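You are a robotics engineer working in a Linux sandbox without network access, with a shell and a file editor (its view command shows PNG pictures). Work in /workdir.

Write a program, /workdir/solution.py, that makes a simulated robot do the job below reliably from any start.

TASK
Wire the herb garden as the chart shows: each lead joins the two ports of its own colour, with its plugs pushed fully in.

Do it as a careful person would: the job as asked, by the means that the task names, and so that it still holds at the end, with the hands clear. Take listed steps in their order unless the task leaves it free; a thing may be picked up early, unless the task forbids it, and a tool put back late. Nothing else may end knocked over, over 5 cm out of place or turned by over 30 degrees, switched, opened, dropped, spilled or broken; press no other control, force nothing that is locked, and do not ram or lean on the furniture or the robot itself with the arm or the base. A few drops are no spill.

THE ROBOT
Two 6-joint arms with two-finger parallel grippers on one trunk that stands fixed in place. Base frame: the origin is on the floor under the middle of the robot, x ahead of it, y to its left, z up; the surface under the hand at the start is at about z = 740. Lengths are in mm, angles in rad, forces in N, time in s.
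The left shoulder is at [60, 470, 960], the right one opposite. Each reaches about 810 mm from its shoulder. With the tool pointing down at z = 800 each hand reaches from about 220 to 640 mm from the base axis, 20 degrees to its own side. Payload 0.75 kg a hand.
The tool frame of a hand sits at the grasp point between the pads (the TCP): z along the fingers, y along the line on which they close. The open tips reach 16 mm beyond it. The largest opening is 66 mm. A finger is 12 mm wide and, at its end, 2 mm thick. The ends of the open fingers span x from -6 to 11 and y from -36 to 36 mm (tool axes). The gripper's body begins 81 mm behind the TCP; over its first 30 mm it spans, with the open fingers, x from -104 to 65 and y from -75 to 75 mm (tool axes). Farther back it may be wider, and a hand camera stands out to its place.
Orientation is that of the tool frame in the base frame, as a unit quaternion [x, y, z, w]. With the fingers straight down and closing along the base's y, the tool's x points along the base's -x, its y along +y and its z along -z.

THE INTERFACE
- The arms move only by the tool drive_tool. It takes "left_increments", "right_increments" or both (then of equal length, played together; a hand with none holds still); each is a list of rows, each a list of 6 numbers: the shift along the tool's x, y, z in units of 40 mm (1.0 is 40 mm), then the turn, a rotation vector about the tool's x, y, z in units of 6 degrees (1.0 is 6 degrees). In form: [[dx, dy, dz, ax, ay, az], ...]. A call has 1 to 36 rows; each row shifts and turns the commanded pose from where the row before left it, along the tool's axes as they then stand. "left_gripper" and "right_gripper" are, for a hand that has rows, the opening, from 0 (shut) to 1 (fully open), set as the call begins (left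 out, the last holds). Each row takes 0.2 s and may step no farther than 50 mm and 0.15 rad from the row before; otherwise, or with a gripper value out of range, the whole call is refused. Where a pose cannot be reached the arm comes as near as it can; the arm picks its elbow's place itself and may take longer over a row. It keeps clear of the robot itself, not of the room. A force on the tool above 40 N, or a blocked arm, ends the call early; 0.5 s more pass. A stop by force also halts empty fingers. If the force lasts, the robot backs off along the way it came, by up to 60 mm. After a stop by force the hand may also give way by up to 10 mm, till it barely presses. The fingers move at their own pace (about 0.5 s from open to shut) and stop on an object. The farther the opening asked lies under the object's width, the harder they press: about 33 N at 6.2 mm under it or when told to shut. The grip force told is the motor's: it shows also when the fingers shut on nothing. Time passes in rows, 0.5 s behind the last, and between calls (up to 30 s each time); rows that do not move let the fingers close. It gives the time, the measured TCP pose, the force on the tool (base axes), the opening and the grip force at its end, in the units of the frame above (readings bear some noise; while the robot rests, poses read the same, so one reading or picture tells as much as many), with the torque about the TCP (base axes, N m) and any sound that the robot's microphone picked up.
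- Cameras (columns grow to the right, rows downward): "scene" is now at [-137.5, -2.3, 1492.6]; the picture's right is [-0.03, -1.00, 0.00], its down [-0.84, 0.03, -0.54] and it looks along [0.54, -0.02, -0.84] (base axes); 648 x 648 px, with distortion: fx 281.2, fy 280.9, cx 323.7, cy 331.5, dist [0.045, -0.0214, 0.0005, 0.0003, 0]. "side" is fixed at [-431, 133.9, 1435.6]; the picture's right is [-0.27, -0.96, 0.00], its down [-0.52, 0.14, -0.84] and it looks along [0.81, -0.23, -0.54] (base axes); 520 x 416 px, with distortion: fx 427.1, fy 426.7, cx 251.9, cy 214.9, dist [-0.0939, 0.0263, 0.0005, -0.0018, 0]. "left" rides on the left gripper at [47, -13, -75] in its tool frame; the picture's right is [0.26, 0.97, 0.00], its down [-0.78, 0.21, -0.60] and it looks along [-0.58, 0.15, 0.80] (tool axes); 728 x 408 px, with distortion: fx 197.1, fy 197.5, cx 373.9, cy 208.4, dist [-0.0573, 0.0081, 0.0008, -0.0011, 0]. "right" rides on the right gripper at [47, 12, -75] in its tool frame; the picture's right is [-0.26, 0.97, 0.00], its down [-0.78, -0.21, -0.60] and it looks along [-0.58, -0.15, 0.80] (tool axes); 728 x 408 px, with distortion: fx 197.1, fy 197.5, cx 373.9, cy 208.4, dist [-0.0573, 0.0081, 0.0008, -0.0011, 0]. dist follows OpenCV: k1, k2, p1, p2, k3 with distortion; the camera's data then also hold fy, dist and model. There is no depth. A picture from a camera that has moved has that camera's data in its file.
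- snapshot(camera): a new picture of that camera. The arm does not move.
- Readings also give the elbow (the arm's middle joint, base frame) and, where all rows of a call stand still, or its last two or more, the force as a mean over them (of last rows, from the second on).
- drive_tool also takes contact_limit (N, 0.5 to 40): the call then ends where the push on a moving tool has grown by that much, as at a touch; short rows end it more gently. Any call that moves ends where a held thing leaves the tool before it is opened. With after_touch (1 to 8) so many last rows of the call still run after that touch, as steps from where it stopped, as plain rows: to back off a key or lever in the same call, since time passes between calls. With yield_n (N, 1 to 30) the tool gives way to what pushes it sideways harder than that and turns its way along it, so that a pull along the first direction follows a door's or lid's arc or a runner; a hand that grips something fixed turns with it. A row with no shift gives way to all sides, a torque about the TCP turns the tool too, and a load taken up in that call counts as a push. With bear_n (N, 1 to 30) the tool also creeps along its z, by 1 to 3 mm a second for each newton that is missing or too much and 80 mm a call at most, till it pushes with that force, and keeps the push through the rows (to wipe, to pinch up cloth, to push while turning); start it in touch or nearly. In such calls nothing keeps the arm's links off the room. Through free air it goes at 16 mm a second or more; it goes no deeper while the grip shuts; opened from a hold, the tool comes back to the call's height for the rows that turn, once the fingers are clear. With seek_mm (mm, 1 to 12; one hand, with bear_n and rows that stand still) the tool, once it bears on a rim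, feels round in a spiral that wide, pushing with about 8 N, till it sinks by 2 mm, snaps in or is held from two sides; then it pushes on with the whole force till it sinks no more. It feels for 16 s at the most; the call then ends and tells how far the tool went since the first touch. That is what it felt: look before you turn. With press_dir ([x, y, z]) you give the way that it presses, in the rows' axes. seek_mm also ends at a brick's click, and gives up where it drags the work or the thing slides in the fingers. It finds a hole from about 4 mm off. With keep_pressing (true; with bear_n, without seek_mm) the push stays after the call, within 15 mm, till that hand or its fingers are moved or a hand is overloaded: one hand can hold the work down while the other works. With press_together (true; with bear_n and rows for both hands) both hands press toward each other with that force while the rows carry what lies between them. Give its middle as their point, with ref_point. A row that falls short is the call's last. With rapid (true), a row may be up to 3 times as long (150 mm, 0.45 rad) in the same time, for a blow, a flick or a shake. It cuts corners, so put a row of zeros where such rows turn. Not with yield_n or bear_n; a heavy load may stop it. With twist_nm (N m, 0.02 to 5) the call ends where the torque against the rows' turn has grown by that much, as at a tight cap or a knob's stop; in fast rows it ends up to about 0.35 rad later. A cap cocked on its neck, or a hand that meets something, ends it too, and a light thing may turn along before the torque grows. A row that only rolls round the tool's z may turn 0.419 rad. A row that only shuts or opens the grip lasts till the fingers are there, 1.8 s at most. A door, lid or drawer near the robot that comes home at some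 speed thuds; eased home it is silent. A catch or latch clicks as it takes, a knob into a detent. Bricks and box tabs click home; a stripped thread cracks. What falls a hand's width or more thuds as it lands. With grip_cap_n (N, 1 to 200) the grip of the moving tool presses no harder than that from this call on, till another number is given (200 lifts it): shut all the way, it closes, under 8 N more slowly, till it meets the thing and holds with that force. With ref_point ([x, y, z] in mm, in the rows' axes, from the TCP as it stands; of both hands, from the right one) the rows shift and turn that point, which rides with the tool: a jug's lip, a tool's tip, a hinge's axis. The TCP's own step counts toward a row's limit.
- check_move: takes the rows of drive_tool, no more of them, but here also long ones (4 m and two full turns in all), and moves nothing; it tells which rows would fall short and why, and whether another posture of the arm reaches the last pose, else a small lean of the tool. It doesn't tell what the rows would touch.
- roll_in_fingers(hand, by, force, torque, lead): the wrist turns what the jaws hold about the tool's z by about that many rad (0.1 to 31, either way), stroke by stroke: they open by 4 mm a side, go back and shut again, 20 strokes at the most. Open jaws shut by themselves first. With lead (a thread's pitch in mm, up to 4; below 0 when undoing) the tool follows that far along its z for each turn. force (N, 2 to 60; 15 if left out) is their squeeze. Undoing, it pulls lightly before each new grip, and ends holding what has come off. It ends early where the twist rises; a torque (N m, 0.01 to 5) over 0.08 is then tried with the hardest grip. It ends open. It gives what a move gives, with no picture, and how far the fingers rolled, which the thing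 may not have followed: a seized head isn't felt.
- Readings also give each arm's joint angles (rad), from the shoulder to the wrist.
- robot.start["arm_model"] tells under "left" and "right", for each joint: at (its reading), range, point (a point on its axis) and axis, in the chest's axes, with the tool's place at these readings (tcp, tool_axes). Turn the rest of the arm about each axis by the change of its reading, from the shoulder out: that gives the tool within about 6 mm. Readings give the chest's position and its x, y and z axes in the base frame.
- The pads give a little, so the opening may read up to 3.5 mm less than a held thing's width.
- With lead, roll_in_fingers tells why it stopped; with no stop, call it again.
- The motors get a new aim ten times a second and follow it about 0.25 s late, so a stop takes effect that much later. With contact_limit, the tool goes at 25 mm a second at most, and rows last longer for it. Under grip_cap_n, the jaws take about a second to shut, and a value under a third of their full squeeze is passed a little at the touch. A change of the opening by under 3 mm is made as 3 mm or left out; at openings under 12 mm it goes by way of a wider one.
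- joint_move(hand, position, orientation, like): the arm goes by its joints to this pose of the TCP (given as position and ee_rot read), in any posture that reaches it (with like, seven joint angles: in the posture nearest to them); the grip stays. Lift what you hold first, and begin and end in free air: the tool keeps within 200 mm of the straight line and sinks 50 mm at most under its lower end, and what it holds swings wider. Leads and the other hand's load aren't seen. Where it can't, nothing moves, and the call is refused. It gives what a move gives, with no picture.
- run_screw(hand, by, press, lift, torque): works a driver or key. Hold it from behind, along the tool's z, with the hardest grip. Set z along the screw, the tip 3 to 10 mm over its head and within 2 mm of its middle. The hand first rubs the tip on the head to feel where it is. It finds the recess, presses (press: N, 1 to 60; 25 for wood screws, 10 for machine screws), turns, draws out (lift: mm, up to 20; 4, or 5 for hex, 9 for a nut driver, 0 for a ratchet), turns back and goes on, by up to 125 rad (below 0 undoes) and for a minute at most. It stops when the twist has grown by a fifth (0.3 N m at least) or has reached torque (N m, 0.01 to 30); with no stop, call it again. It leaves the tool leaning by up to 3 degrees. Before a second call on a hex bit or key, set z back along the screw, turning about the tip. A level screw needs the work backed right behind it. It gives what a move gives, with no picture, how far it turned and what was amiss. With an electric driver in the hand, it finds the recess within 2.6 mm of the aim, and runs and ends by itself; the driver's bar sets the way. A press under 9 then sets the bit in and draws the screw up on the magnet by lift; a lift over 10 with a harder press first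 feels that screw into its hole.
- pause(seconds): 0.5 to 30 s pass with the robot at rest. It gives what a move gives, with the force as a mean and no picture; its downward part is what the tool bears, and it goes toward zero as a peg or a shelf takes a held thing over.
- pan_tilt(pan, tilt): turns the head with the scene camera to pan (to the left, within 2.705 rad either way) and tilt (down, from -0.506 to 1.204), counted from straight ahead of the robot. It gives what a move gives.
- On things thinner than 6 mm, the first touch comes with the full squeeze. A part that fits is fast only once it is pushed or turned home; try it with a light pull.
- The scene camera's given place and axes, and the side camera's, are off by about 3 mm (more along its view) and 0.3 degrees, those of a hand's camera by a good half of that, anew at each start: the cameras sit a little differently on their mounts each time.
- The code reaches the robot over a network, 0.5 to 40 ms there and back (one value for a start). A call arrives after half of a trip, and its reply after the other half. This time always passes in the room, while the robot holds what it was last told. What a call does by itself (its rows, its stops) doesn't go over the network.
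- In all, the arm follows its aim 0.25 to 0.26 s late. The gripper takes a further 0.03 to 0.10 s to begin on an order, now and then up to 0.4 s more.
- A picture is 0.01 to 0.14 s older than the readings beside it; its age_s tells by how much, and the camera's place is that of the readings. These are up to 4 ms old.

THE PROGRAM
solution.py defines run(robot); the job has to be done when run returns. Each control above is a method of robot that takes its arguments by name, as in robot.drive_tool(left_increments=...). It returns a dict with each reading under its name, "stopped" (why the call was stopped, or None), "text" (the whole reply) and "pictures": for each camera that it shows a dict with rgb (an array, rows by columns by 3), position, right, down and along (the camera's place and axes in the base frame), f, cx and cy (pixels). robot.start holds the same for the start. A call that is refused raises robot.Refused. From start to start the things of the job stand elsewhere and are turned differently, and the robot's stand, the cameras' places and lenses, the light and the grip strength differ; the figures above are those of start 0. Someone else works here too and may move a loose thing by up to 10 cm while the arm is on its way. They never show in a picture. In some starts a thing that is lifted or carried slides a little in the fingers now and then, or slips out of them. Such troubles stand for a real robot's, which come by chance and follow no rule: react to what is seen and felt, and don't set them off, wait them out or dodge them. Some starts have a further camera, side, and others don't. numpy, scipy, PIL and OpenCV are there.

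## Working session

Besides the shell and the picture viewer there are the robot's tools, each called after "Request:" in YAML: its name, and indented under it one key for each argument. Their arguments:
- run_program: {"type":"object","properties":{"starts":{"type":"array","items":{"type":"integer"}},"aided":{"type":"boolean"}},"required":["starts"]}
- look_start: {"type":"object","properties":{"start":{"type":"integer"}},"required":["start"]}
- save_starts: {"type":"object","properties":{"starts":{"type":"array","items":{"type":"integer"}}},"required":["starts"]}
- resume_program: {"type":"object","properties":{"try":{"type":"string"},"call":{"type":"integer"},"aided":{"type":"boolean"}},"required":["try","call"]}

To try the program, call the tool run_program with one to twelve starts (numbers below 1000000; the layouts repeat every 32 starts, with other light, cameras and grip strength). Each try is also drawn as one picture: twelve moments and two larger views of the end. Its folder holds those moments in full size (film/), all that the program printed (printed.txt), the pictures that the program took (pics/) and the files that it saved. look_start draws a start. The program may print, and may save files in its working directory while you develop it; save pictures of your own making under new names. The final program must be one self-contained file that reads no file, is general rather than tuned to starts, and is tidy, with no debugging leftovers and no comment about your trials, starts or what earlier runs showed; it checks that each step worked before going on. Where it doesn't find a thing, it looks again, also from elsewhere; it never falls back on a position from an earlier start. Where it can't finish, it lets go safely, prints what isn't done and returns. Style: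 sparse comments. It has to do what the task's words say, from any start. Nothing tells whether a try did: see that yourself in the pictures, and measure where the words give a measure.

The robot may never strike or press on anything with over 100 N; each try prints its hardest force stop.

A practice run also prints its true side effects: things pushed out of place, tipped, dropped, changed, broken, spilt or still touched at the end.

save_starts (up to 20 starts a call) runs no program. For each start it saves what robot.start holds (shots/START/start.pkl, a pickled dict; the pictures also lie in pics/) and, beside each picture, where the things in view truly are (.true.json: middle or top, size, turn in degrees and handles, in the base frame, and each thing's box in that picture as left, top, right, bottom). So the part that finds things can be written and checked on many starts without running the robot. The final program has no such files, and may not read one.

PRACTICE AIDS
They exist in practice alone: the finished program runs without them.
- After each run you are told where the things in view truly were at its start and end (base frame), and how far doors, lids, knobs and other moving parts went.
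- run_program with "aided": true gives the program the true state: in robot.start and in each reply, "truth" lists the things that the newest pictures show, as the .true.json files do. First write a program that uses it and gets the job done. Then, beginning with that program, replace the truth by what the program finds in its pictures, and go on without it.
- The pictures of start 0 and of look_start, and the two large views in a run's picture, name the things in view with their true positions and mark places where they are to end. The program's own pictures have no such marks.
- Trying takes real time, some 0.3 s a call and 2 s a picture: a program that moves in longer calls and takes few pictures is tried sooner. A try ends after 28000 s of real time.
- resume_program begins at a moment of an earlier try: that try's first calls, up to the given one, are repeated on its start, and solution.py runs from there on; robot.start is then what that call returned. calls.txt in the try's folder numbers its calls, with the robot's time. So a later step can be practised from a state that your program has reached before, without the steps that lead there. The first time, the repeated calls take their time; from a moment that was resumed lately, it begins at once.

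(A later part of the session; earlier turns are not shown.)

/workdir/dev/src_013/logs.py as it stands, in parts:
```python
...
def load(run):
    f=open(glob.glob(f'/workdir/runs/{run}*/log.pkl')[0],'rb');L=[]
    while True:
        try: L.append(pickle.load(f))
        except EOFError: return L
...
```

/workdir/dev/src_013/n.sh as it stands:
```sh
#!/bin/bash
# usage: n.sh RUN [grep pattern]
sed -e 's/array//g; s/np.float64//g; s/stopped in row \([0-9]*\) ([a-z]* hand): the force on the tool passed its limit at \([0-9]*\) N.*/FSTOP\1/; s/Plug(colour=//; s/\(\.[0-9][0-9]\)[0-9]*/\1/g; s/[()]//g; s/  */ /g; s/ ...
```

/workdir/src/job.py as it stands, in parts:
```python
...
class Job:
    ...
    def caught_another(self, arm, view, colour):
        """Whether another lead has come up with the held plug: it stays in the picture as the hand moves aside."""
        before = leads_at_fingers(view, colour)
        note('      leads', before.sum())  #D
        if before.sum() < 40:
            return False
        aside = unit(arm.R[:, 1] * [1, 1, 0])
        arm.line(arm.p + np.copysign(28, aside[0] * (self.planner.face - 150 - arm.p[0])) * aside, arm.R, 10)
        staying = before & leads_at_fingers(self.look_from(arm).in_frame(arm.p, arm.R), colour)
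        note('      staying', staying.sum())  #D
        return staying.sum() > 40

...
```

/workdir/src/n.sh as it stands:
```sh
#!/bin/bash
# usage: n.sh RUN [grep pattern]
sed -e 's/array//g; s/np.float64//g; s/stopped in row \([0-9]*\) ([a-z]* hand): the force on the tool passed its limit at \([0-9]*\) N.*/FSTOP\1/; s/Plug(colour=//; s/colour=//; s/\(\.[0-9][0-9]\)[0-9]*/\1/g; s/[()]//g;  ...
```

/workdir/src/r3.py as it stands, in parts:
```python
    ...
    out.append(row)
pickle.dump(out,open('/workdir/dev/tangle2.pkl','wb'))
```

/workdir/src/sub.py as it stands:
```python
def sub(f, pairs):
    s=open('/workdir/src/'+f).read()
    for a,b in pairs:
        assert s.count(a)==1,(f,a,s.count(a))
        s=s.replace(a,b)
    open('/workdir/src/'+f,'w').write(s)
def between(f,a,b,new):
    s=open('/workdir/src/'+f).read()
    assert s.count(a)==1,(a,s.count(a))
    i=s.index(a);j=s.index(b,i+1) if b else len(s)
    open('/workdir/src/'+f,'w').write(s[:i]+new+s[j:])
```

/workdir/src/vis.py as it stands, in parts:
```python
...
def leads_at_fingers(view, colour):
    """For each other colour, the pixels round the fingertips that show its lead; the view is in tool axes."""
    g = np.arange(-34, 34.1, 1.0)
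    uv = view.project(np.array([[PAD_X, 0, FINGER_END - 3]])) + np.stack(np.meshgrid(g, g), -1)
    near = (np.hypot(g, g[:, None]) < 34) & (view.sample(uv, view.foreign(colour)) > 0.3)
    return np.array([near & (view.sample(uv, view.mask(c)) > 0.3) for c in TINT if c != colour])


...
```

```bash
cd /workdir/src; python3 - <<'E'
import pickle
O=pickle.load(open('/workdir/dev/tangle2.pkl','rb'))
for r in O:
    if not any(l[1]>-22 for l in r['lifted']) and 'stay' in r and r['stay'][1]>30: print(r['run'],r['n'],r['n2'],r['kind'],r['colour'],r['lifted'],r['leads'],r['stay'])
from sub import *
sub('vis.py',[("g = np.arange(-34, 34.1, 1.0)","g = np.arange(-46, 46.1, 1.0)"),("np.hypot(g, g[:, None]) < 34","np.hypot(g, g[:, None]) < 46")])
sub('job.py',[("if before.sum() < 40:","if before.sum() < 50:"),("return staying.sum() > 40","return staying.sum() > 50")])
E
sh mk
```

```text
024_start206 514 516 PLUG red [] [45, 128, 211, 304] [29, 67, 81, 83]
024_start208 410 412 PLUG red [] [88, 144, 196, 287] [57, 78, 101, 139]
024_start215 487 489 PLUG orange [] [135, 291, 344, 344] [0, 42, 42, 42]
024_start215 543 545 PLUG red [] [73, 125, 176, 233] [40, 60, 81, 121]
025_start219 559 561 PLUG orange [] [225, 424, 579, 711] [35, 35, 35, 35]
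025_start219 619 621 PLUG blue [] [119, 185, 241, 300] [0, 32, 38, 38]
029_start261 485 487 PLUG blue [] [137, 192, 251, 306] [34, 53, 65, 73]
```

Request:
run_program:
  starts: [263,266,267,268,269,270,271,272,273,274,275,276]
  aided: true

```text
start 263: the program ran to its end; ended at 1136 s after 853 calls; force stops 2, the hardest at 42 N; side effects: none; picture: runs/030_start263/film.png
truly, at the start (base frame, mm): red lead middle [452.0, -63.0, 743.0]; red plug middle [453.0, 238.0, 747.0], turned 0.0 degrees; red plug middle [448.0, -364.0, 747.0], turned 179.0 degrees; yellow lead middle [405.0, -191.0, 744.0]; yellow plug middle [421.0, 20.0, 747.0], turned 171.0 degrees; yellow plug middle [408.0, -404.0, 747.0], turned 2.0 degrees; green lead middle [388.0, -80.0, 744.0]; green plug middle [403.0, 119.0, 747.0], turned 173.0 degrees; green plug middle [375.0, -280.0, 747.0], turned -4.0 degrees; blue lead middle [335.0, -175.0, 743.0]; blue plug middle [344.0, 110.0, 747.0], turned -7.0 degrees; blue plug middle [346.0, -462.0, 747.0], turned 180.0 degrees; orange lead middle [357.0, -50.0, 743.0]; orange plug middle [346.0, 266.0, 747.0], turned 2.0 degrees; orange plug middle [360.0, -364.0, 747.0], turned 177.0 degrees
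truly, at the end (base frame, mm): red lead middle [380.0, 69.0, 759.0]; red plug middle [501.0, 200.0, 782.0], turned 91.0 degrees; red plug middle [501.0, -108.0, 782.0], turned -82.0 degrees; yellow lead middle [393.0, -13.0, 760.0]; yellow plug middle [501.0, 65.0, 782.0], turned -90.0 degrees; yellow plug middle [501.0, -66.0, 782.0], turned 91.0 degrees; green lead middle [393.0, -291.0, 764.0]; green plug middle [501.0, -234.0, 782.0], turned 89.0 degrees; green plug middle [501.0, -340.0, 782.0], turned -99.0 degrees; blue lead middle [362.0, -290.0, 759.0]; blue plug middle [501.0, -150.0, 782.0], turned 89.0 degrees; blue plug middle [501.0, -430.0, 782.0], turned 86.0 degrees; orange lead middle [357.0, -377.0, 756.0]; orange plug middle [501.0, -192.0, 782.0], turned 89.0 degrees; orange plug middle [501.0, -530.0, 782.0], turned -90.0 degrees

start 266: the program ran to its end; ended at 1306 s after 962 calls; force stops 0; side effects: none; picture: runs/030_start266/film.png
truly, at the start (base frame, mm): red lead middle [413.0, -7.0, 743.0]; red plug middle [402.0, 294.0, 747.0], turned 3.0 degrees; red plug middle [422.0, -308.0, 747.0], turned -178.0 degrees; yellow lead middle [389.0, -256.0, 744.0]; yellow plug middle [348.0, -49.0, 747.0], turned 4.0 degrees; yellow plug middle [439.0, -463.0, 747.0], turned -170.0 degrees; green lead middle [329.0, -141.0, 744.0]; green plug middle [351.0, 58.0, 747.0], turned 174.0 degrees; green plug middle [310.0, -340.0, 747.0], turned -5.0 degrees; blue lead middle [370.0, -327.0, 743.0]; blue plug middle [397.0, -42.0, 747.0], turned 1.0 degrees; blue plug middle [330.0, -611.0, 747.0], turned 171.0 degrees; orange lead middle [366.0, -119.0, 744.0]; orange plug middle [363.0, 196.0, 747.0], turned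 0.0 degrees; orange plug middle [408.0, -430.0, 747.0], turned -165.0 degrees
truly, at the end (base frame, mm): red lead middle [313.0, 60.0, 756.0]; red plug middle [451.0, 200.0, 782.0], turned -91.0 degrees; red plug middle [451.0, -108.0, 782.0], turned -91.0 degrees; yellow lead middle [340.0, 8.0, 762.0]; yellow plug middle [451.0, 65.0, 782.0], turned -90.0 degrees; yellow plug middle [451.0, -66.0, 782.0], turned -91.0 degrees; green lead middle [344.0, -290.0, 762.0]; green plug middle [451.0, -234.0, 782.0], turned 89.0 degrees; green plug middle [451.0, -340.0, 782.0], turned -95.0 degrees; blue lead middle [317.0, -305.0, 757.0]; blue plug middle [451.0, -150.0, 782.0], turned 89.0 degrees; blue plug middle [451.0, -430.0, 782.0], turned 90.0 degrees; orange lead middle [303.0, -362.0, 757.0]; orange plug middle [451.0, -192.0, 782.0], turned -88.0 degrees; orange plug middle [451.0, -530.0, 782.0], turned -85.0 degrees

start 267: the program ran to its end; ended at 1135 s after 844 calls; force stops 1, the hardest at 40 N; side effects: none; picture: runs/030_start267/film.png
truly, at the start (base frame, mm): red lead middle [440.0, 28.0, 743.0]; red plug middle [410.0, 327.0, 747.0], turned 6.0 degrees; red plug middle [469.0, -272.0, 747.0], turned -175.0 degrees; yellow lead middle [415.0, -130.0, 744.0]; yellow plug middle [400.0, 82.0, 747.0], turned 4.0 degrees; yellow plug middle [428.0, -342.0, 747.0], turned -177.0 degrees; green lead middle [372.0, 1.0, 744.0]; green plug middle [390.0, 200.0, 747.0], turned 175.0 degrees; green plug middle [356.0, -199.0, 747.0], turned -4.0 degrees; blue lead middle [327.0, -223.0, 743.0]; blue plug middle [310.0, 63.0, 747.0], turned 9.0 degrees; blue plug middle [328.0, -510.0, 747.0], turned 179.0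 degrees; orange lead middle [346.0, -127.0, 743.0]; orange plug middle [323.0, 188.0, 747.0], turned 4.0 degrees; orange plug middle [366.0, -443.0, 747.0], turned -177.0 degrees
truly, at the end (base frame, mm): red lead middle [358.0, 147.0, 757.0]; red plug middle [501.0, 300.0, 782.0], turned -82.0 degrees; red plug middle [501.0, -8.0, 782.0], turned 91.0 degrees; yellow lead middle [389.0, 100.0, 762.0]; yellow plug middle [501.0, 165.0, 782.0], turned 91.0 degrees; yellow plug middle [501.0, 34.0, 782.0], turned 90.0 degrees; green lead middle [393.0, -189.0, 764.0]; green plug middle [501.0, -134.0, 782.0], turned 89.0 degrees; green plug middle [501.0, -240.0, 782.0], turned -93.0 degrees; blue lead middle [362.0, -189.0, 759.0]; blue plug middle [501.0, -50.0, 782.0], turned 89.0 degrees; blue plug middle [501.0, -330.0, 782.0], turned -94.0 degrees; orange lead middle [356.0, -272.0, 755.0]; orange plug middle [501.0, -92.0, 782.0], turned -61.0 degrees; orange plug middle [501.0, -430.0, 782.0], turned 90.0 degrees

start 268: the program ran to its end; ended at 1324 s after 943 calls; force stops 5, the hardest at 40 N; side effects: none; picture: runs/030_start268/film.png
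truly, at the start (base frame, mm): red lead middle [486.0, -17.0, 743.0]; red plug middle [451.0, 282.0, 747.0], turned 7.0 degrees; red plug middle [520.0, -316.0, 747.0], turned -174.0 degrees; yellow lead middle [423.0, -115.0, 744.0]; yellow plug middle [446.0, 96.0, 747.0], turned -5.0 degrees; yellow plug middle [401.0, -326.0, 747.0], turned 176.0 degrees; green lead middle [416.0, 66.0, 744.0]; green plug middle [411.0, 266.0, 747.0], turned 180.0 degrees; green plug middle [420.0, -134.0, 747.0], turned 4.0 degrees; blue lead middle [425.0, -257.0, 744.0]; blue plug middle [389.0, 27.0, 747.0], turned 2.0 degrees; blue plug middle [465.0, -541.0, 747.0], turned -172.0 degrees; orange lead middle [336.0, -31.0, 743.0]; orange plug middle [326.0, 285.0, 747.0], turned 2.0 degrees; orange plug middle [344.0, -347.0, 747.0], turned -179.0 degrees
truly, at the end (base frame, mm): red lead middle [408.0, 146.0, 757.0]; red plug middle [551.0, 300.0, 782.0], turned -89.0 degrees; red plug middle [551.0, -8.0, 782.0], turned 91.0 degrees; yellow lead middle [439.0, 100.0, 761.0]; yellow plug middle [551.0, 165.0, 782.0], turned -90.0 degrees; yellow plug middle [551.0, 34.0, 782.0], turned 91.0 degrees; green lead middle [444.0, -190.0, 763.0]; green plug middle [551.0, -134.0, 782.0], turned 89.0 degrees; green plug middle [551.0, -240.0, 782.0], turned 91.0 degrees; blue lead middle [420.0, -208.0, 757.0]; blue plug middle [551.0, -50.0, 782.0], turned 90.0 degrees; blue plug middle [551.0, -330.0, 782.0], turned -93.0 degrees; orange lead middle [403.0, -258.0, 756.0]; orange plug middle [551.0, -92.0, 782.0], turned 89.0 degrees; orange plug middle [551.0, -430.0, 782.0], turned -90.0 degrees
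Not done: the green port at y = -248 has no plug pushed home.

start 269: the program ran to its end; ended at 1098 s after 794 calls; force stops 1, the hardest at 40 N; side effects: none; picture: runs/030_start269/film.png
truly, at the start (base frame, mm): red lead middle [418.0, 38.0, 743.0]; red plug middle [400.0, 339.0, 747.0], turned 1.0 degrees; red plug middle [436.0, -262.0, 747.0], turned -177.0 degrees; yellow lead middle [388.0, -105.0, 744.0]; yellow plug middle [387.0, 108.0, 747.0], turned 1.0 degrees; yellow plug middle [389.0, -317.0, 747.0], turned 180.0 degrees; green lead middle [452.0, 45.0, 744.0]; green plug middle [469.0, 243.0, 747.0], turned 167.0 degrees; green plug middle [470.0, -153.0, 747.0], turned 9.0 degrees; blue lead middle [319.0, -179.0, 743.0]; blue plug middle [313.0, 108.0, 747.0], turned 1.0 degrees; blue plug middle [323.0, -466.0, 747.0], turned -180.0 degrees; orange lead middle [348.0, -89.0, 743.0]; orange plug middle [339.0, 226.0, 747.0], turned 2.0 degrees; orange plug middle [356.0, -405.0, 747.0], turned -179.0 degrees
truly, at the end (base frame, mm): red lead middle [358.0, 145.0, 756.0]; red plug middle [501.0, 300.0, 782.0], turned -77.0 degrees; red plug middle [501.0, -8.0, 782.0], turned 92.0 degrees; yellow lead middle [389.0, 101.0, 761.0]; yellow plug middle [501.0, 165.0, 782.0], turned -89.0 degrees; yellow plug middle [501.0, 34.0, 782.0], turned 92.0 degrees; green lead middle [393.0, -189.0, 764.0]; green plug middle [501.0, -134.0, 782.0], turned 89.0 degrees; green plug middle [501.0, -240.0, 782.0], turned -92.0 degrees; blue lead middle [362.0, -190.0, 759.0]; blue plug middle [501.0, -50.0, 782.0], turned 89.0 degrees; blue plug middle [501.0, -330.0, 782.0], turned -96.0 degrees; orange lead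 middle [357.0, -276.0, 756.0]; orange plug middle [501.0, -92.0, 782.0], turned 89.0 degrees; orange plug middle [501.0, -430.0, 782.0], turned 90.0 degrees

start 270: the program ran to its end; ended at 1737 s after 1271 calls; force stops 0; side effects: none; picture: runs/030_start270/film.png
truly, at the start (base frame, mm): red lead middle [354.0, -3.0, 744.0]; red plug middle [361.0, 298.0, 747.0], turned 177.0 degrees; red plug middle [346.0, -304.0, 747.0], turned -2.0 degrees; yellow lead middle [443.0, -52.0, 744.0]; yellow plug middle [437.0, 160.0, 747.0], turned 3.0 degrees; yellow plug middle [435.0, -264.0, 747.0], turned 176.0 degrees; green lead middle [465.0, 95.0, 744.0]; green plug middle [470.0, 294.0, 747.0], turned 178.0 degrees; green plug middle [459.0, -105.0, 747.0], turned -3.0 degrees; blue lead middle [348.0, -218.0, 743.0]; blue plug middle [328.0, 66.0, 747.0], turned -7.0 degrees; blue plug middle [386.0, -503.0, 747.0], turned -176.0 degrees; orange lead middle [352.0, 108.0, 744.0]; orange plug middle [318.0, 422.0, 747.0], turned -175.0 degrees; orange plug middle [384.0, -206.0, 747.0], turned 1.0 degrees
truly, at the end (base frame, mm): red lead middle [358.0, 148.0, 757.0]; red plug middle [501.0, 300.0, 782.0], turned -90.0 degrees; red plug middle [501.0, -8.0, 782.0], turned -90.0 degrees; yellow lead middle [389.0, 102.0, 762.0]; yellow plug middle [501.0, 165.0, 782.0], turned 89.0 degrees; yellow plug middle [501.0, 34.0, 782.0], turned 90.0 degrees; green lead middle [394.0, -189.0, 762.0]; green plug middle [501.0, -134.0, 782.0], turned 89.0 degrees; green plug middle [501.0, -240.0, 782.0], turned -92.0 degrees; blue lead middle [375.0, -193.0, 758.0]; blue plug middle [501.0, -50.0, 782.0], turned 88.0 degrees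; blue plug middle [501.0, -330.0, 782.0], turned -104.0 degrees; orange lead middle [362.0, -284.0, 758.0]; orange plug middle [501.0, -92.0, 782.0], turned 76.0 degrees; orange plug middle [501.0, -430.0, 782.0], turned -90.0 degrees

start 271: the program ran to its end; ended at 1068 s after 782 calls; force stops 1, the hardest at 40 N; side effects: none; picture: runs/030_start271/film.png
truly, at the start (base frame, mm): red lead middle [488.0, -83.0, 743.0]; red plug middle [449.0, 216.0, 747.0], turned 8.0 degrees; red plug middle [525.0, -381.0, 747.0], turned -173.0 degrees; yellow lead middle [454.0, -124.0, 744.0]; yellow plug middle [455.0, 89.0, 747.0], turned 0.0 degrees; yellow plug middle [453.0, -336.0, 747.0], turned 179.0 degrees; green lead middle [516.0, -40.0, 744.0]; green plug middle [510.0, 160.0, 747.0], turned -179.0 degrees; green plug middle [523.0, -240.0, 747.0], turned 2.0 degrees; blue lead middle [372.0, -262.0, 743.0]; blue plug middle [385.0, 24.0, 747.0], turned -2.0 degrees; blue plug middle [357.0, -549.0, 747.0], turned 177.0 degrees; orange lead middle [329.0, 24.0, 743.0]; orange plug middle [338.0, 339.0, 747.0], turned -1.0 degrees; orange plug middle [318.0, -292.0, 747.0], turned 178.0 degrees
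truly, at the end (base frame, mm): red lead middle [408.0, 99.0, 757.0]; red plug middle [551.0, 250.0, 782.0], turned -92.0 degrees; red plug middle [551.0, -58.0, 782.0], turned -92.0 degrees; yellow lead middle [439.0, 51.0, 760.0]; yellow plug middle [551.0, 115.0, 782.0], turned -90.0 degrees; yellow plug middle [551.0, -16.0, 782.0], turned -92.0 degrees; green lead middle [443.0, -239.0, 764.0]; green plug middle [551.0, -184.0, 782.0], turned 89.0 degrees; green plug middle [551.0, -290.0, 782.0], turned 93.0 degrees; blue lead middle [412.0, -240.0, 759.0]; blue plug middle [551.0, -100.0, 782.0], turned 85.0 degrees; blue plug middle [551.0, -380.0, 782.0], turned 104.0 degrees; orange lead middle [407.0, -326.0, 756.0]; orange plug middle [551.0, -142.0, 782.0], turned -87.0 degrees; orange plug middle [551.0, -480.0, 782.0], turned -90.0 degrees

start 272: the program ran to its end; ended at 1152 s after 827 calls; force stops 1, the hardest at 43 N; side effects: none; picture: runs/030_start272/film.png
truly, at the start (base frame, mm): red lead middle [435.0, -51.0, 743.0]; red plug middle [439.0, 250.0, 747.0], turned 0.0 degrees; red plug middle [429.0, -352.0, 747.0], turned 179.0 degrees; yellow lead middle [470.0, -66.0, 744.0]; yellow plug middle [470.0, 147.0, 747.0], turned 0.0 degrees; yellow plug middle [469.0, -278.0, 747.0], turned 179.0 degrees; green lead middle [369.0, 71.0, 744.0]; green plug middle [388.0, 270.0, 747.0], turned 174.0 degrees; green plug middle [350.0, -128.0, 747.0], turned -5.0 degrees; blue lead middle [339.0, -95.0, 743.0]; blue plug middle [353.0, 191.0, 747.0], turned -6.0 degrees; blue plug middle [332.0, -382.0, 747.0], turned 177.0 degrees; orange lead middle [321.0, 83.0, 743.0]; orange plug middle [352.0,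 398.0, 747.0], turned -6.0 degrees; orange plug middle [289.0, -232.0, 747.0], turned 174.0 degrees
truly, at the end (base frame, mm): red lead middle [357.0, 141.0, 759.0]; red plug middle [501.0, 300.0, 782.0], turned 90.0 degrees; red plug middle [501.0, -8.0, 782.0], turned 90.0 degrees; yellow lead middle [389.0, 101.0, 762.0]; yellow plug middle [501.0, 165.0, 782.0], turned 90.0 degrees; yellow plug middle [501.0, 34.0, 782.0], turned 90.0 degrees; green lead middle [394.0, -190.0, 762.0]; green plug middle [501.0, -134.0, 782.0], turned 89.0 degrees; green plug middle [501.0, -240.0, 782.0], turned 93.0 degrees; blue lead middle [367.0, -207.0, 760.0]; blue plug middle [501.0, -50.0, 782.0], turned 89.0 degrees; blue plug middle [501.0, -330.0, 782.0], turned -91.0 degrees; orange lead middle [353.0, -259.0, 757.0]; orange plug middle [501.0, -92.0, 782.0], turned 89.0 degrees; orange plug middle [501.0, -430.0, 782.0], turned 86.0 degrees

start 273: the program ran to its end; ended at 1174 s after 850 calls; force stops 2, the hardest at 40 N; side effects: none; picture: runs/030_start273/film.png
truly, at the start (base frame, mm): red lead middle [465.0, -13.0, 744.0]; red plug middle [446.0, 281.0, 747.0], turned -7.0 degrees; red plug middle [455.0, -305.0, 747.0], turned 167.0 degrees; yellow lead middle [450.0, -79.0, 744.0]; yellow plug middle [467.0, 133.0, 747.0], turned 1.0 degrees; yellow plug middle [429.0, -290.0, 747.0], turned 178.0 degrees; green lead middle [338.0, 57.0, 744.0]; green plug middle [334.0, 246.0, 747.0], turned 10.0 degrees; green plug middle [229.0, -80.0, 746.0], turned 124.0 degrees; blue lead middle [354.0, -169.0, 744.0]; blue plug middle [328.0, 114.0, 747.0], turned -4.0 degrees; blue plug middle [375.0, -453.0, 747.0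], turned -176.0 degrees; orange lead middle [296.0, -114.0, 743.0]; orange plug middle [269.0, 201.0, 747.0], turned 5.0 degrees; orange plug middle [322.0, -429.0, 747.0], turned -176.0 degrees
truly, at the end (base frame, mm): red lead middle [358.0, 141.0, 758.0]; red plug middle [501.0, 300.0, 782.0], turned 90.0 degrees; red plug middle [501.0, -8.0, 782.0], turned 90.0 degrees; yellow lead middle [389.0, 101.0, 762.0]; yellow plug middle [501.0, 165.0, 782.0], turned 90.0 degrees; yellow plug middle [501.0, 34.0, 782.0], turned 90.0 degrees; green lead middle [391.0, -187.0, 763.0]; green plug middle [500.0, -134.0, 782.0], turned -90.0 degrees; green plug middle [501.0, -240.0, 782.0], turned -90.0 degrees; blue lead middle [366.0, -205.0, 760.0]; blue plug middle [501.0, -50.0, 782.0], turned -92.0 degrees; blue plug middle [501.0, -330.0, 782.0], turned 86.0 degrees; orange lead middle [353.0, -261.0, 756.0]; orange plug middle [501.0, -92.0, 782.0], turned 89.0 degrees; orange plug middle [501.0, -430.0, 782.0], turned 94.0 degrees

start 274: the program ran to its end; ended at 1177 s after 851 calls; force stops 1, the hardest at 40 N; side effects: none; picture: runs/030_start274/film.png
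truly, at the start (base frame, mm): red lead middle [466.0, -30.0, 743.0]; red plug middle [464.0, 271.0, 747.0], turned 1.0 degrees; red plug middle [466.0, -331.0, 747.0], turned 180.0 degrees; yellow lead middle [375.0, -155.0, 748.0]; yellow plug middle [289.0, 30.0, 747.0], turned -133.0 degrees; yellow plug middle [391.0, -364.0, 747.0], turned 0.0 degrees; green lead middle [378.0, 49.0, 744.0]; green plug middle [389.0, 249.0, 747.0], turned 173.0 degrees; green plug middle [370.0, -150.0, 747.0], turned 1.0 degrees; blue lead middle [347.0, -184.0, 745.0]; blue plug middle [380.0, 98.0, 747.0], turned -18.0 degrees; blue plug middle [360.0, -470.0, 747.0], turned -176.0 degrees; orange lead middle [358.0, -116.0, 743.0]; orange plug middle [297.0, 193.0, 747.0], turned 14.0 degrees; orange plug middle [425.0, -424.0, 747.0], turned -172.0 degrees
truly, at the end (base frame, mm): red lead middle [358.0, 147.0, 757.0]; red plug middle [501.0, 300.0, 782.0], turned -92.0 degrees; red plug middle [501.0, -8.0, 782.0], turned 91.0 degrees; yellow lead middle [389.0, 100.0, 761.0]; yellow plug middle [501.0, 165.0, 782.0], turned -91.0 degrees; yellow plug middle [501.0, 34.0, 782.0], turned 92.0 degrees; green lead middle [393.0, -190.0, 766.0]; green plug middle [501.0, -134.0, 782.0], turned 89.0 degrees; green plug middle [501.0, -240.0, 782.0], turned -92.0 degrees; blue lead middle [368.0, -209.0, 759.0]; blue plug middle [501.0, -50.0, 782.0], turned 87.0 degrees; blue plug middle [501.0, -330.0, 782.0], turned 91.0 degrees; orange lead middle [354.0, -270.0, 756.0]; orange plug middle [501.0, -92.0, 782.0], turned -89.0 degrees; orange plug middle [501.0, -430.0, 782.0], turned -93.0 degrees

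start 275: the program ran to its end; ended at 1183 s after 875 calls; force stops 2, the hardest at 40 N; side effects: none; picture: runs/030_start275/film.png
truly, at the start (base frame, mm): red lead middle [455.0, -50.0, 743.0]; red plug middle [444.0, 251.0, 747.0], turned 3.0 degrees; red plug middle [465.0, -350.0, 747.0], turned -179.0 degrees; yellow lead middle [401.0, -73.0, 744.0]; yellow plug middle [359.0, 133.0, 753.0], turned 123.0 degrees; yellow plug middle [410.0, -285.0, 747.0], turned 179.0 degrees; green lead middle [346.0, -16.0, 744.0]; green plug middle [354.0, 184.0, 747.0], turned -3.0 degrees; green plug middle [334.0, -216.0, 747.0], turned 176.0 degrees; blue lead middle [323.0, -111.0, 743.0]; blue plug middle [322.0, 176.0, 747.0], turned 1.0 degrees; blue plug middle [323.0, -398.0, 747.0], turned 179.0 degrees; orange lead middle [397.0, 72.0, 743.0]; orange plug middle [419.0, 387.0, 747.0], turned -4.0 degrees; orange plug middle [373.0, -243.0, 747.0], turned 175.0 degrees
truly, at the end (base frame, mm): red lead middle [358.0, 146.0, 757.0]; red plug middle [501.0, 300.0, 782.0], turned 100.0 degrees; red plug middle [501.0, -8.0, 782.0], turned 91.0 degrees; yellow lead middle [389.0, 100.0, 762.0]; yellow plug middle [501.0, 165.0, 782.0], turned 90.0 degrees; yellow plug middle [501.0, 34.0, 782.0], turned 91.0 degrees; green lead middle [393.0, -189.0, 764.0]; green plug middle [501.0, -134.0, 782.0], turned 89.0 degrees; green plug middle [501.0, -240.0, 782.0], turned -92.0 degrees; blue lead middle [362.0, -190.0, 758.0]; blue plug middle [501.0, -50.0, 782.0], turned 89.0 degrees; blue plug middle [501.0, -330.0, 782.0], turned 91.0 degrees; orange lead middle [355.0, -273.0, 755.0]; orange plug middle [501.0, -92.0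, 782.0], turned 89.0 degrees; orange plug middle [501.0, -430.0, 782.0], turned 90.0 degrees

start 276: the program ran to its end; ended at 1133 s after 855 calls; force stops 5, the hardest at 40 N; side effects: none; picture: runs/030_start276/film.png
truly, at the start (base frame, mm): red lead middle [496.0, 43.0, 743.0]; red plug middle [479.0, 344.0, 747.0], turned 4.0 degrees; red plug middle [512.0, -257.0, 747.0], turned -177.0 degrees; yellow lead middle [478.0, -91.0, 744.0]; yellow plug middle [506.0, 120.0, 747.0], turned -16.0 degrees; yellow plug middle [450.0, -301.0, 747.0], turned 170.0 degrees; green lead middle [377.0, -21.0, 753.0]; green plug middle [414.0, 172.0, 747.0], turned 163.0 degrees; green plug middle [405.0, -214.0, 747.0], turned 10.0 degrees; blue lead middle [392.0, -190.0, 743.0]; blue plug middle [371.0, 96.0, 747.0], turned 5.0 degrees; blue plug middle [412.0, -477.0, 747.0], turned -176.0 degrees; orange lead middle [435.0, -19.0, 744.0]; orange plug middle [436.0, 296.0, 747.0], turned 177.0 degrees; orange plug middle [464.0, -332.0, 747.0], turned -25.0 degrees
truly, at the end (base frame, mm): red lead middle [410.0, 110.0, 758.0]; red plug middle [551.0, 250.0, 782.0], turned -88.0 degrees; red plug middle [551.0, -58.0, 782.0], turned -91.0 degrees; yellow lead middle [438.0, 49.0, 764.0]; yellow plug middle [551.0, 115.0, 782.0], turned 89.0 degrees; yellow plug middle [551.0, -16.0, 782.0], turned 91.0 degrees; green lead middle [443.0, -238.0, 764.0]; green plug middle [551.0, -184.0, 782.0], turned 89.0 degrees; green plug middle [551.0, -290.0, 782.0], turned -92.0 degrees; blue lead middle [412.0, -240.0, 758.0]; blue plug middle [551.0, -100.0, 782.0], turned 89.0 degrees; blue plug middle [551.0, -380.0, 782.0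], turned 85.0 degrees; orange lead middle [406.0, -325.0, 756.0]; orange plug middle [551.0, -142.0, 782.0], turned 82.0 degrees; orange plug middle [551.0, -480.0, 782.0], turned -90.0 degrees
```

```bash
cd /workdir/src; for r in /workdir/runs/030_*; do n=$(basename $r); echo "$n: $(W=50 ./n.sh $n 'FAIL|SEARCH|TROUBLE|VISIT|RESULT.*False|REFUSED|again' | tr '\n' ';' | cut -c1-420) | M$(grep -c '^MOVE' $r/notes.txt) D$(grep -c '^DRAW' $r/notes.txt)"; done; echo; W=130 ./n.sh 030_start270 'PLUG|MOVE|DRAW|FAIL|SEARCH|TROUBLE|VISIT'
```

```text
030_start263:  FAIL blue missed; | M1 D5
030_start266:  FAIL yellow missed; FAIL yellow turned; FAIL yellow turned; FAIL yellow moved; FAIL yellow moved; FAIL blue turned; | M7 D6
030_start267:  FAIL orange unseen; | M1 D6
030_start268:  RESULT green -0.10 False [551, -240, 782, 30, 89]; again 12.50 [-1. 0.5 -5.7] 0; RESULT green 0.49 False [551, -240, 782, 7, 90] t; again 12.50 [-1.7 -0.4 -5.3] 0.49; RESULT green -0.57 False [551, -240, 782, 95, 90];VISIT green [560. -248. 782.] True; RESULT green 2.02 False [551, -240, 782, 95, 90] ; again 12.90 [0.9 0.7 -2.3] 2.02; RESULT green 1.50 False [551, -240, 782, 91, 90] ; again 12.90 [-1.6 -0.3 -5.4] 1. | M0 D5
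030_start269:  FAIL green cramped; | M0 D6
030_start270:  FAIL red missed; FAIL orange missed; FAIL red missed; FAIL orange missed; FAIL red missed; FAIL orange missed; FAIL red missed; FAIL orange missed; FAIL red missed; FAIL orange missed; FAIL orange tangled; FAIL orange tangled; | M6 D5
030_start271:  | M0 D5
030_start272:  | M0 D6
030_start273:  FAIL yellow tangled; | M0 D5
030_start274:  | M0 D7
030_start275:  FAIL green tangled; | M0 D5
030_start276:  FAIL orange missed; | M1 D6

DRAW 'orange' [387. -195. 747.] 270 right [15. 0. 0.] [356. -674. 747.] t 43.00
DRAW 'red' [364.5 293. 747. ] 90 left [15. 0. 0.] [362. 544. 747.] t 86.90
DRAW 'blue' [390.5 -493.5 747. ] 279 right [15. 0. 0.] [392. -622. 747.] t 128.10
DRAW 'yellow' [441. 151.5 747. ] 94 left [0. -10. 0.] [410. 456. 747.] t 168.90
DRAW 'green' [466.5 -96. 747. ] 270 right [0. 18. 0.] [410. -530. 747.] t 212.70
PLUG 'yellow' [393. 56.5 747. ] 270 left [30. 0. -18.] [510. 34. 782.] t 261.60
PLUG 'green' [393. -146.5 747. ] 85 right [30. 0. 0.] [510. -136. 782.] t 365.20
PLUG 'red' [355.5 -34.5 747. ] 270 left [37. 0. -18.] [510. -8. 782.] t 457.40
 FAIL red missed
PLUG 'orange' [347.5 -72.5 747. ] 85 right [30. 0. 6.] [510. -92. 782.] t 502.10
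 FAIL orange missed
PLUG 'blue' [325. -68. 747.] 100 right [30. 0. 12.] [510. -52. 782.] t 548.10
MOVE 'red' [363. -32.5 747. ] 265 left [15. 0. 0.] None t 649.80
 FAIL red missed
MOVE 'orange' [351. -68. 747.] 90 right [15. 0. 0.] None t 678.60
 FAIL orange missed
PLUG 'red' [362.5 -35. 747. ] 270 left [37. 0. -18.] [510. -8. 782.] t 707.30
 FAIL red missed
PLUG 'orange' [353. -67.5 747. ] 90 right [30. 0. 6.] [510. -92. 782.] t 753.00
 FAIL orange missed
MOVE 'red' [366.5 -34.5 747. ] 270 right [15. 0. 0.] None t 795.30
 FAIL red missed
MOVE 'orange' [355. -66. 747.] 90 left [-15. 0. 0.] None t 829.20
 FAIL orange missed
PLUG 'green' [377. -427.5 747. ] 280 right [30. 0. -6.] [510. -240. 782.] t 863.10
PLUG 'yellow' [391. 364. 747.] 79 left [30. 0. 0.] [510. 166. 782.] t 944.70
PLUG 'red' [365.5 -35.5 747. ] 270 left [37. 0. -18.] [510. -8. 782.] t 1026.00
 FAIL red missed
PLUG 'orange' [357.5 -65. 747. ] 90 right [30. 0. 6.] [510. -92. 782.] t 1071.00
 FAIL orange missed
PLUG 'blue' [384.5 -533. 747. ] 280 right [30. 0. -12.] [510. -332. 782.] t 1113.50
MOVE 'red' [369. -35. 747.] 270 right [15. 0. 180.] None t 1189.50
PLUG 'red' [325. -71.5 747. ] 274 right [30. 0. 18.] [510. -8. 782.] t 1226.40
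PLUG 'red' [358.5 500. 747. ] 85 left [30. 0. 6.] [510. 304. 782.] t 1309.60
MOVE 'orange' [354.5 -70. 747. ] 100 left [15. 0. 180.] None t 1399.30
PLUG 'orange' [329. -48. 747.] 90 right [30. 0. 6.] [510. -92. 782.] t 1438.80
 FAIL orange tangled
PLUG 'orange' [365. -25.5 747. ] 79 right [30. 0. 6.] [510. -92. 782.] t 1491.00
 FAIL orange tangled
PLUG 'orange' [337. -10.5 747. ] 90 right [30. 0. 6.] [510. -92. 782.] t 1545.50
PLUG 'orange' [352.5 -614.5 747. ] 274 right [30. 0. 18.] [510. -434. 782.] t 1636.20
```

```bash
cd /workdir/src; W=150 ./n.sh 030_start268 'PLUG|VISIT|RESULT|push F|relaxed|again|pic' | awk '/PLUG .green/{c++} c==2' | head -60; echo ------; W=150 ./n.sh 030_start273 'PLUG|VISIT|RESULT|push F|relaxed|again' | awk '/PLUG/{f=0} /PLUG .green/{c++; f=1} c==1&&f'
```

```text
PLUG 'green' [384.5 -432. 747. ] 270 right [30. 0. 0.] [560. -248. 782.] t 680.30
 pic 510 right
 pic 512 right
 pic 516 right
 pic 518 right
 pic 520 right
 pic 533 right
 pic 535 right
 pic 536 right
 pic 541 right
 push F 6.00 18.92 d 12.93 g 4.50 [0.7 -1. ] [-15.2 -5.5 1.9] False [532, -240, 781, 102, 92]
 push F 6.00 18.92 d 16.60 g 3.66 [0.7 -1.4] [-15.3 -5.5 5.6] False [535, -240, 781, 106, 92]
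 push F 6.00 18.92 d 19.79 g 3.20 [0.4 -0.7] [-17.4 -7. 7.3] False [538, -240, 781, 98, 91]
 push F 6.00 18.92 d 21.11 g 1.32 [0.6 -1.1] [-23.8 -8.6 6.7] False [539, -240, 782, 97, 91]
 push F 9.00 18.92 d 22.26 g 1.15 [0.6 -1.1] [-20.5 -6.3 6.4] False [540, -240, 782, 96, 91]
 push F 12.00 18.92 d 23.60 g 1.34 [0.4 -1.4] [-26. -7.7 7.9] False [541, -240, 782, 96, 91]
 push F 15.00 18.92 d 25.20 g 1.60 [0.2 -1.5] [-21.8 -4.8 6.4] False [542, -240, 782, 96, 91]
 push F 18.00 18.92 d 28.09 g 2.90 [0.3 -1.4] [-27.5 -7.9 3.4] False [543, -240, 782, 96, 91]
 push F 18.00 18.92 d 31.66 g 3.57 [0.2 -1.6] [-32.4 -9.5 6.9] False [546, -240, 782, 95, 91]
 push F 18.00 18.92 d 35.76 g 4.10 [0.2 -1.7] [-30.4 -6.5 6.4] False [549, -240, 782, 94, 91]
 push F 18.00 18.92 d 38.11 g 2.35 [0. -1.7] [-35.3 -9.4 8.3] True [551, -240, 782, 88, 90]
 push F 18.00 18.92 d 37.16 g -0.95 [0.2 -1.6] [-5.8 -3.8 -2.8] True [551, -240, 782, 84, 89]
 push F 21.00 18.92 d 37.96 g 0.81 [0.3 -1.2] [-32.4 -8. 9.5] True [551, -240, 782, 96, 90]
 push F 24.00 18.92 d 36.80 g -1.16 [0.4 -0.4] [-0.8 -0.1 -5. ] True [551, -240, 782, 29, 89]
 relaxed 1.05 [-0.7 -3. -5.3] [551, -240, 782, 29, 89]
 pic 564 right
 RESULT green -0.10 False [551, -240, 782, 30, 89] t 760.20
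 again 12.50 [-1. 0.5 -5.7] 0
 push F 6.00 18.92 d 31.32 g 1.32 [-0.7 -1.9] [-23.6 -7.4 10.8] False [551, -240, 782, 44, 91]
 push F 9.00 18.92 d 32.28 g 0.96 [-0.5 -1.5] [-25. -10.5 9.1] False [551, -240, 782, 56, 91]
 push F 12.00 18.92 d 33.72 g 1.44 [-0.6 -2. ] [-26.8 -9.9 8.2] False [551, -240, 782, 76, 91]
 push F 15.00 18.92 d 36.74 g 3.02 [-0.6 -2.7] [-25.3 -8.6 5.6] False [551, -240, 782, 85, 90]
 push F 15.00 18.92 d 40.47 g 3.73 [-0.7 -5.2] [-24. -7.8 3.4] False [551, -240, 782, 81, 90]
 push F 15.00 18.92 d 41.91 g 1.45 [-0.6 -6.5] [-31.8 -9. 9.7] False [551, -240, 782, 54, 90]
 push F 18.00 18.92 d 44.34 g 2.42 [-0.7 -7.7] [-29. -8.5 5. ] False [551, -240, 782, 8, 90]
 pic 581 right
 RESULT green 0.49 False [551, -240, 782, 7, 90] t 787.10
 again 12.50 [-1.7 -0.4 -5.3] 0.49
 push F 6.00 18.92 d 30.86 g 1.35 [0.6 -0.8] [-25.1 -9.4 9. ] False [551, -240, 782, 15, 91]
 push F 9.00 18.92 d 32.41 g 1.55 [0.3 -1.2] [-21.1 -5.1 9.8] False [551, -240, 782, 5, 91]
 push F 12.00 18.92 d 34.68 g 2.27 [0.4 -2.2] [-22.5 -6.9 8.4] False [551, -240, 782, 118, 91]
 push F 12.00 18.92 d 36.48 g 1.80 [0.5 -2.9] [-27.3 -10.1 7.5] False [551, -240, 782, 98, 91]
 push F 15.00 18.92 d 40.01 g 3.53 [0.3 -3.9] [-24.1 -7.1 3. ] False [551, -240, 782, 90, 90]
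 push F 15.00 18.92 d 42.22 g 2.21 [0.3 -6.4] [-29.4 -10. 6.7] False [551, -240, 782, 96, 91]
 push F 15.00 18.92 d 43.24 g 1.02 [0. -7.1] [-34.5 -9.5 6.7] False [551, -240, 782, 96, 91]
 pic 598 right
 RESULT green -0.57 False [551, -240, 782, 95, 90] t 813.70
 pic 603 scene
VISIT green [560. -248. 782.] True
 pic 607 right
 RESULT green 2.02 False [551, -240, 782, 95, 90] t 827.00
 again 12.90 [0.9 0.7 -2.3] 2.02
 push F 6.00 18.92 d 28.88 g 0.90 [-0.5 -1. ] [-26.2 -9.5 11.1] False [551, -240, 782, 98, 91]
 push F 9.00 18.92 d 29.60 g 0.73 [-0.8 -1.1] [-21.4 -6. 10.3] False [551, -240, 782, 97, 91]
 push F 12.00 18.92 d 30.56 g 0.96 [-0.5 -1.3] [-23. -6. 7.3] False [551, -240, 782, 96, 91]
 push F 15.00 18.92 d 31.59 g 1.03 [-0.8 -1.5] [-24.3 -5.5 9.7] False [551, -240, 782, 96, 91]
 push F 18.00 18.92 d 34.56 g 2.98 [-0.8 -2.3] [-26.4 -8.6 5.3] False [551, -240, 782, 94, 90]
 push F 18.00 18.92 d 38.87 g 4.30 [-0.6 -2.9] [-25.1 -7.2 1.8] False [551, -240, 782, 92, 90]
 push F 18.00 18.92 d 43.47 g 4.60 [-0.8 -3.4] [-26. -8.4 2.2] False [551, -240, 782, 92, 90]
 pic 623 right
------
PLUG 'green' [333.5 -148.5 747. ] 90 right [30. 0. 0.] [508. -130. 782.] t 502.90
 push F 6.00 21.61 d 12.85 g 5.23 [-0.5 1.1] [-1.1 3.4 -8.5] False [482, -134, 782, 90, 89]
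 push F 6.00 21.61 d 17.76 g 4.91 [-0.6 -1. ] [-8.7 -0.6 6.1] False [487, -134, 781, 90, 92]
 push F 6.00 21.61 d 20.41 g 2.65 [-0.6 -1.1] [-14.7 -5.8 8.5] False [489, -134, 781, 90, 91]
 push F 6.00 21.61 d 21.81 g 1.40 [-0.6 -1.1] [-14.4 -6.2 8.5] False [490, -134, 781, 90, 91]
 push F 9.00 21.61 d 23.13 g 1.32 [-0.7 -0.9] [-15.1 -4.8 7.2] False [490, -134, 782, 90, 91]
 push F 12.00 21.61 d 25.12 g 2.00 [-0.5 -1.2] [-17.1 -5.5 5.1] False [491, -134, 782, 90, 91]
 push F 15.00 21.61 d 28.35 g 3.23 [-1.1 -1. ] [-15.5 -2.1 4.3] False [493, -134, 782, 90, 91]
 push F 15.00 21.61 d 32.33 g 3.98 [-1.1 -1.1] [-21. -7. 3.6] False [496, -134, 782, 90, 91]
 push F 15.00 21.61 d 36.67 g 4.34 [-1. -1.4] [-19. -2.7 6.4] False [499, -134, 782, 90, 91]
 push F 15.00 21.61 d 38.98 g 2.30 [-0.9 -1.7] [-21.4 -4.5 8.7] True [500, -134, 782, 90, 91]
 push F 15.00 21.61 d 39.26 g 0.29 [-0.7 -1.8] [-25.6 -6.1 11.3] True [500, -134, 782, 90, 90]
 push F 18.00 21.61 d 39.13 g -0.13 [-0.6 -1.6] [-28.5 -10.3 7. ] True [500, -134, 782, 90, 90]
 push F 21.00 21.61 d 39.34 g 0.21 [-0.8 -1.5] [-27.2 -3.6 10.4] True [500, -134, 782, 90, 90]
 relaxed 2.67 [4.3 6.4 0.6] [500, -134, 782, 90, 90]
 RESULT green 0.56 True [500, -134, 782, 90, 90] t 584.60
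```

```bash
cd /workdir/src; awk '/t 457.40/,/t 863.10/' /workdir/runs/030_start270/notes.txt | grep -E "PLUG|MOVE|FAIL|pic .* (left|right)|lying [0-9]|fingers|touch|shut|CUT|  red|  orange" | sed -e 's/array//g; s/np.float64//g; s/[()]//g; s/  */ /g' | cut -c1-150 | awk '/PLUG colour=.blue/{s=1} /MOVE/{s=0} !s' | head -90
```

```text
PLUG colour='red' [355.5 -34.5 747. ] 270 left [ 37. 0. -18.] [510. -8. 782.] t 457.40
 pic 358 left
 pic 360 left
 pic 365 left
 lying 1.24 [346. -24.5 747. ] 274.58 [345.5, -24.2, 747.9], [ 0. , -1. , -0.2]
 pic 367 left
 lying 1.19 [344.5 -25.2 747.9] 270.00 [344.5, -26.7, 746.5], [ 0. , -1. , -0.2]
 pic 369 left
 lying 1.13 [343. -26.7 746.5] 270.00 [343.9, -30.9, 743.9], [ 0. , -1. , -0.1]
 fingers blocked 0.00 at 0 nudge None covered 0.58 dip 6.46
 touch [-0.9 -0.1 3. ] [ 0.7 -1.7 -3.6]
 shut 18.70 [ 0. -0.4 15.9]
 FAIL red missed
 red [1.28, [363. , 553.5], 90, 1.1, [358.5, -34.5], 275] [359, 556, 747, 105, 354, -44, 747, 87]
 orange [1.09, [ 359., -681.], 270, 0.96, [347.5, -72.5], 85, 0.29, [361.5, 201. ], 275] [342, -59, 747, 93, 356, -684, 747, 90]
PLUG colour='orange' [347.5 -72.5 747. ] 85 right [30. 0. 6.] [510. -92. 782.] t 502.10
 pic 388 right
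 pic 390 right
 pic 394 right
 lying 1.28 [351.5 -67. 747. ] 85.42 [351.4, -71.9, 746.8], [ 0.1, 1. , -0.1]
 pic 396 right
 lying 1.29 [348.9 -65.4 746.8] 85.42 [349.8, -68.4, 745.7], [ 0.1, 1. , -0. ]
 pic 398 right
 lying 1.26 [349.8 -62.4 745.7] 88.75 [349.8, -65.3, 743.5], [0.1, 1. , 0. ]
 fingers blocked 109.83 at 0 nudge [ 4. -0.3 -0. ] covered 44.84 dip 0.89
 touch [-2.7 -1.4 -0.7] [ 2.3 2.7 -4.6]
 shut 18.80 [ 1.9 -0.5 19.6]
 FAIL orange missed
 red [1.32, [367. , 555.5], 90, 1.02, [362.5, -33.5], 270, 0.28, [343. , 343.5], 255] [363, 557, 747, 89, 357, -44, 747, 89]
 orange [1.22, [348.5, -69.5], 90, 1.11, [ 357.5, -681. ], 265, 0.42, [364., 227.], 90] [347, -57, 747, 89, 355, -684, 747, 86]
MOVE colour='red' [363. -32.5 747. ] 265 left [15. 0. 0.] None t 649.80
 pic 486 left
 lying 1.29 [359.5 -30. 747. ] 270.00 [358.8, -27.4, 752.1], [-0. , -1. , -0.2]
 pic 488 left
 lying 1.26 [357.8 -32.9 752.1] 270.00 [356.5, -29.2, 752.6], [ 0. , -1. , -0.3]
 pic 490 left
 lying 1.26 [356.5 -27.7 752.6] 270.00 [355. , -29.6, 752.2], [ 0. , -1. , -0.2]
 fingers blocked 0.00 at 0 nudge None covered 3.32 dip 14.49
 touch [ 1.5 -0.8 4. ] [ 3.5 -4.7 -4.8]
 shut 18.80 [ 3.5 -0.4 10.4]
 FAIL red missed
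 red [1.26, [363., 555.], 90, 1.11, [363., -33.], 265] [359, 557, 747, 84, 359, -44, 747, 92]
 orange [1.12, [ 357. , -680.5], 265, 1.08, [351., -68.], 90, 0.44, [ 354.5, -195. ], 276] [349, -55, 747, 90, 355, -684, 747, 89]
MOVE colour='orange' [351. -68. 747.] 90 right [15. 0. 0.] None t 678.60
 pic 508 right
 lying 1.30 [352. -56.5 747. ] 90.00 [352.8, -57.5, 747.8], [ 0., 1., -0.]
 pic 510 right
 lying 1.30 [350.3 -51. 747.8] 85.42 [350.3, -55.3, 748.5], [ 0.1, 1. , -0. ]
 pic 512 right
 lying 1.29 [348.8 -55.3 748.5] 90.00 [349.5, -56.3, 748.9], [ 0.1, 1. , -0. ]
 fingers blocked 0.00 at 0 nudge None covered 53.13 dip 3.49
 touch [ 0.8 -0.9 0.2] [ 7.6 7.5 -1.4]
 shut 18.80 [ 4.2 -1.5 14.2]
 FAIL orange missed
 red [1.2, [361.5, 555. ], 90, 1.18, [362.5, -35. ], 270, 0.37, [359.5, -9.5], 95] [359, 557, 747, 94, 358, -45, 747, 86]
 orange [1.22, [349. , -66.5], 90, 1.07, [ 357. , -680.5], 265, 0.32, [ 354.5, -191. ], 280] [347, -55, 747, 90, 355, -685, 747, 89]
PLUG colour='red' [362.5 -35. 747. ] 270 left [ 37. 0. -18.] [510. -8. 782.] t 707.30
 pic 531 left
 pic 533 left
 pic 538 left
 lying 1.22 [351.5 -29.5 747. ] 270.00 [351.3, -24.5, 749.2], [-0. , -1. , -0.2]
 pic 540 left
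 lying 1.19 [350.3 -27. 749.2] 270.00 [349.9, -26.9, 747.4], [ 0. , -1. , -0.1]
 pic 542 left
 lying 1.17 [349.9 -26.9 747.4] 270.00 [349.4, -28.9, 745.6], [ 0. , -1. , -0.1]
 fingers blocked 0.00 at 0 nudge None covered 0.62 dip 7.97
 touch [-0.2 3. 4.8] [-1.5 1.9 -2.9]
 shut 18.80 [-0.7 -0.4 13.9]
 FAIL red missed
 red [1.25, [363., 555.], 90, 1.06, [366.5, -35.5], 270] [359, 556, 747, 85, 362, -46, 747, 91]
 orange [1.28, [353. , -67.5], 90, 1.07, [ 357. , -680.5], 270, 0.44, [ 355. , -185.5], 280] [351, -55, 747, 90, 355, -685, 747, 89]
PLUG colour='orange' [353. -67.5 747. ] 90 right [30. 0. 6.] [510. -92. 782.] t 753.00
 pic 562 right
 pic 564 right
 pic 568 right
 lying 1.29 [358.5 -66.5 747. ] 85.42 [360.3, -65.9, 744.6], [ 0.1, 1. , -0.1]
 pic 570 right
 lying 1.29 [357.8 -56.4 744.6] 85.42 [358. , -64.3, 745.8], [ 0.1, 1. , -0. ]
 pic 572 right
 lying 1.25 [358. -58.3 745.8] 85.42 [357.5, -63.9, 745.7], [ 0.1, 1. , -0. ]
 fingers blocked 0.00 at 0 nudge None covered 65.53 dip 3.41
 touch [-1. -1.9 0.3] [ 2.4 1.7 -5.1]
 shut 18.80 [-0. -1.5 18.6]
 FAIL orange missed
 red [1.28, [361.5, 554.5], 90, 0.99, [366.5, -34.5], 270] [359, 556, 747, 90, 361, -46, 747, 89]
 orange [1.22, [353., -67.], 90, 1.06, [ 357. , -680.5], 270, 0.32, [ 353.5, -189.5], 275] [350, -55, 747, 90, 355, -685, 747, 89]
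MOVE colour='red' [366.5 -34.5 747. ] 270 right [15. 0. 0.] None t 795.30
 pic 591 right
 lying 1.28 [354. -29. 747.] 270.00 [354.6, -25.1, 749.8], [-0. , -1. , -0.1]
 pic 593 right
```

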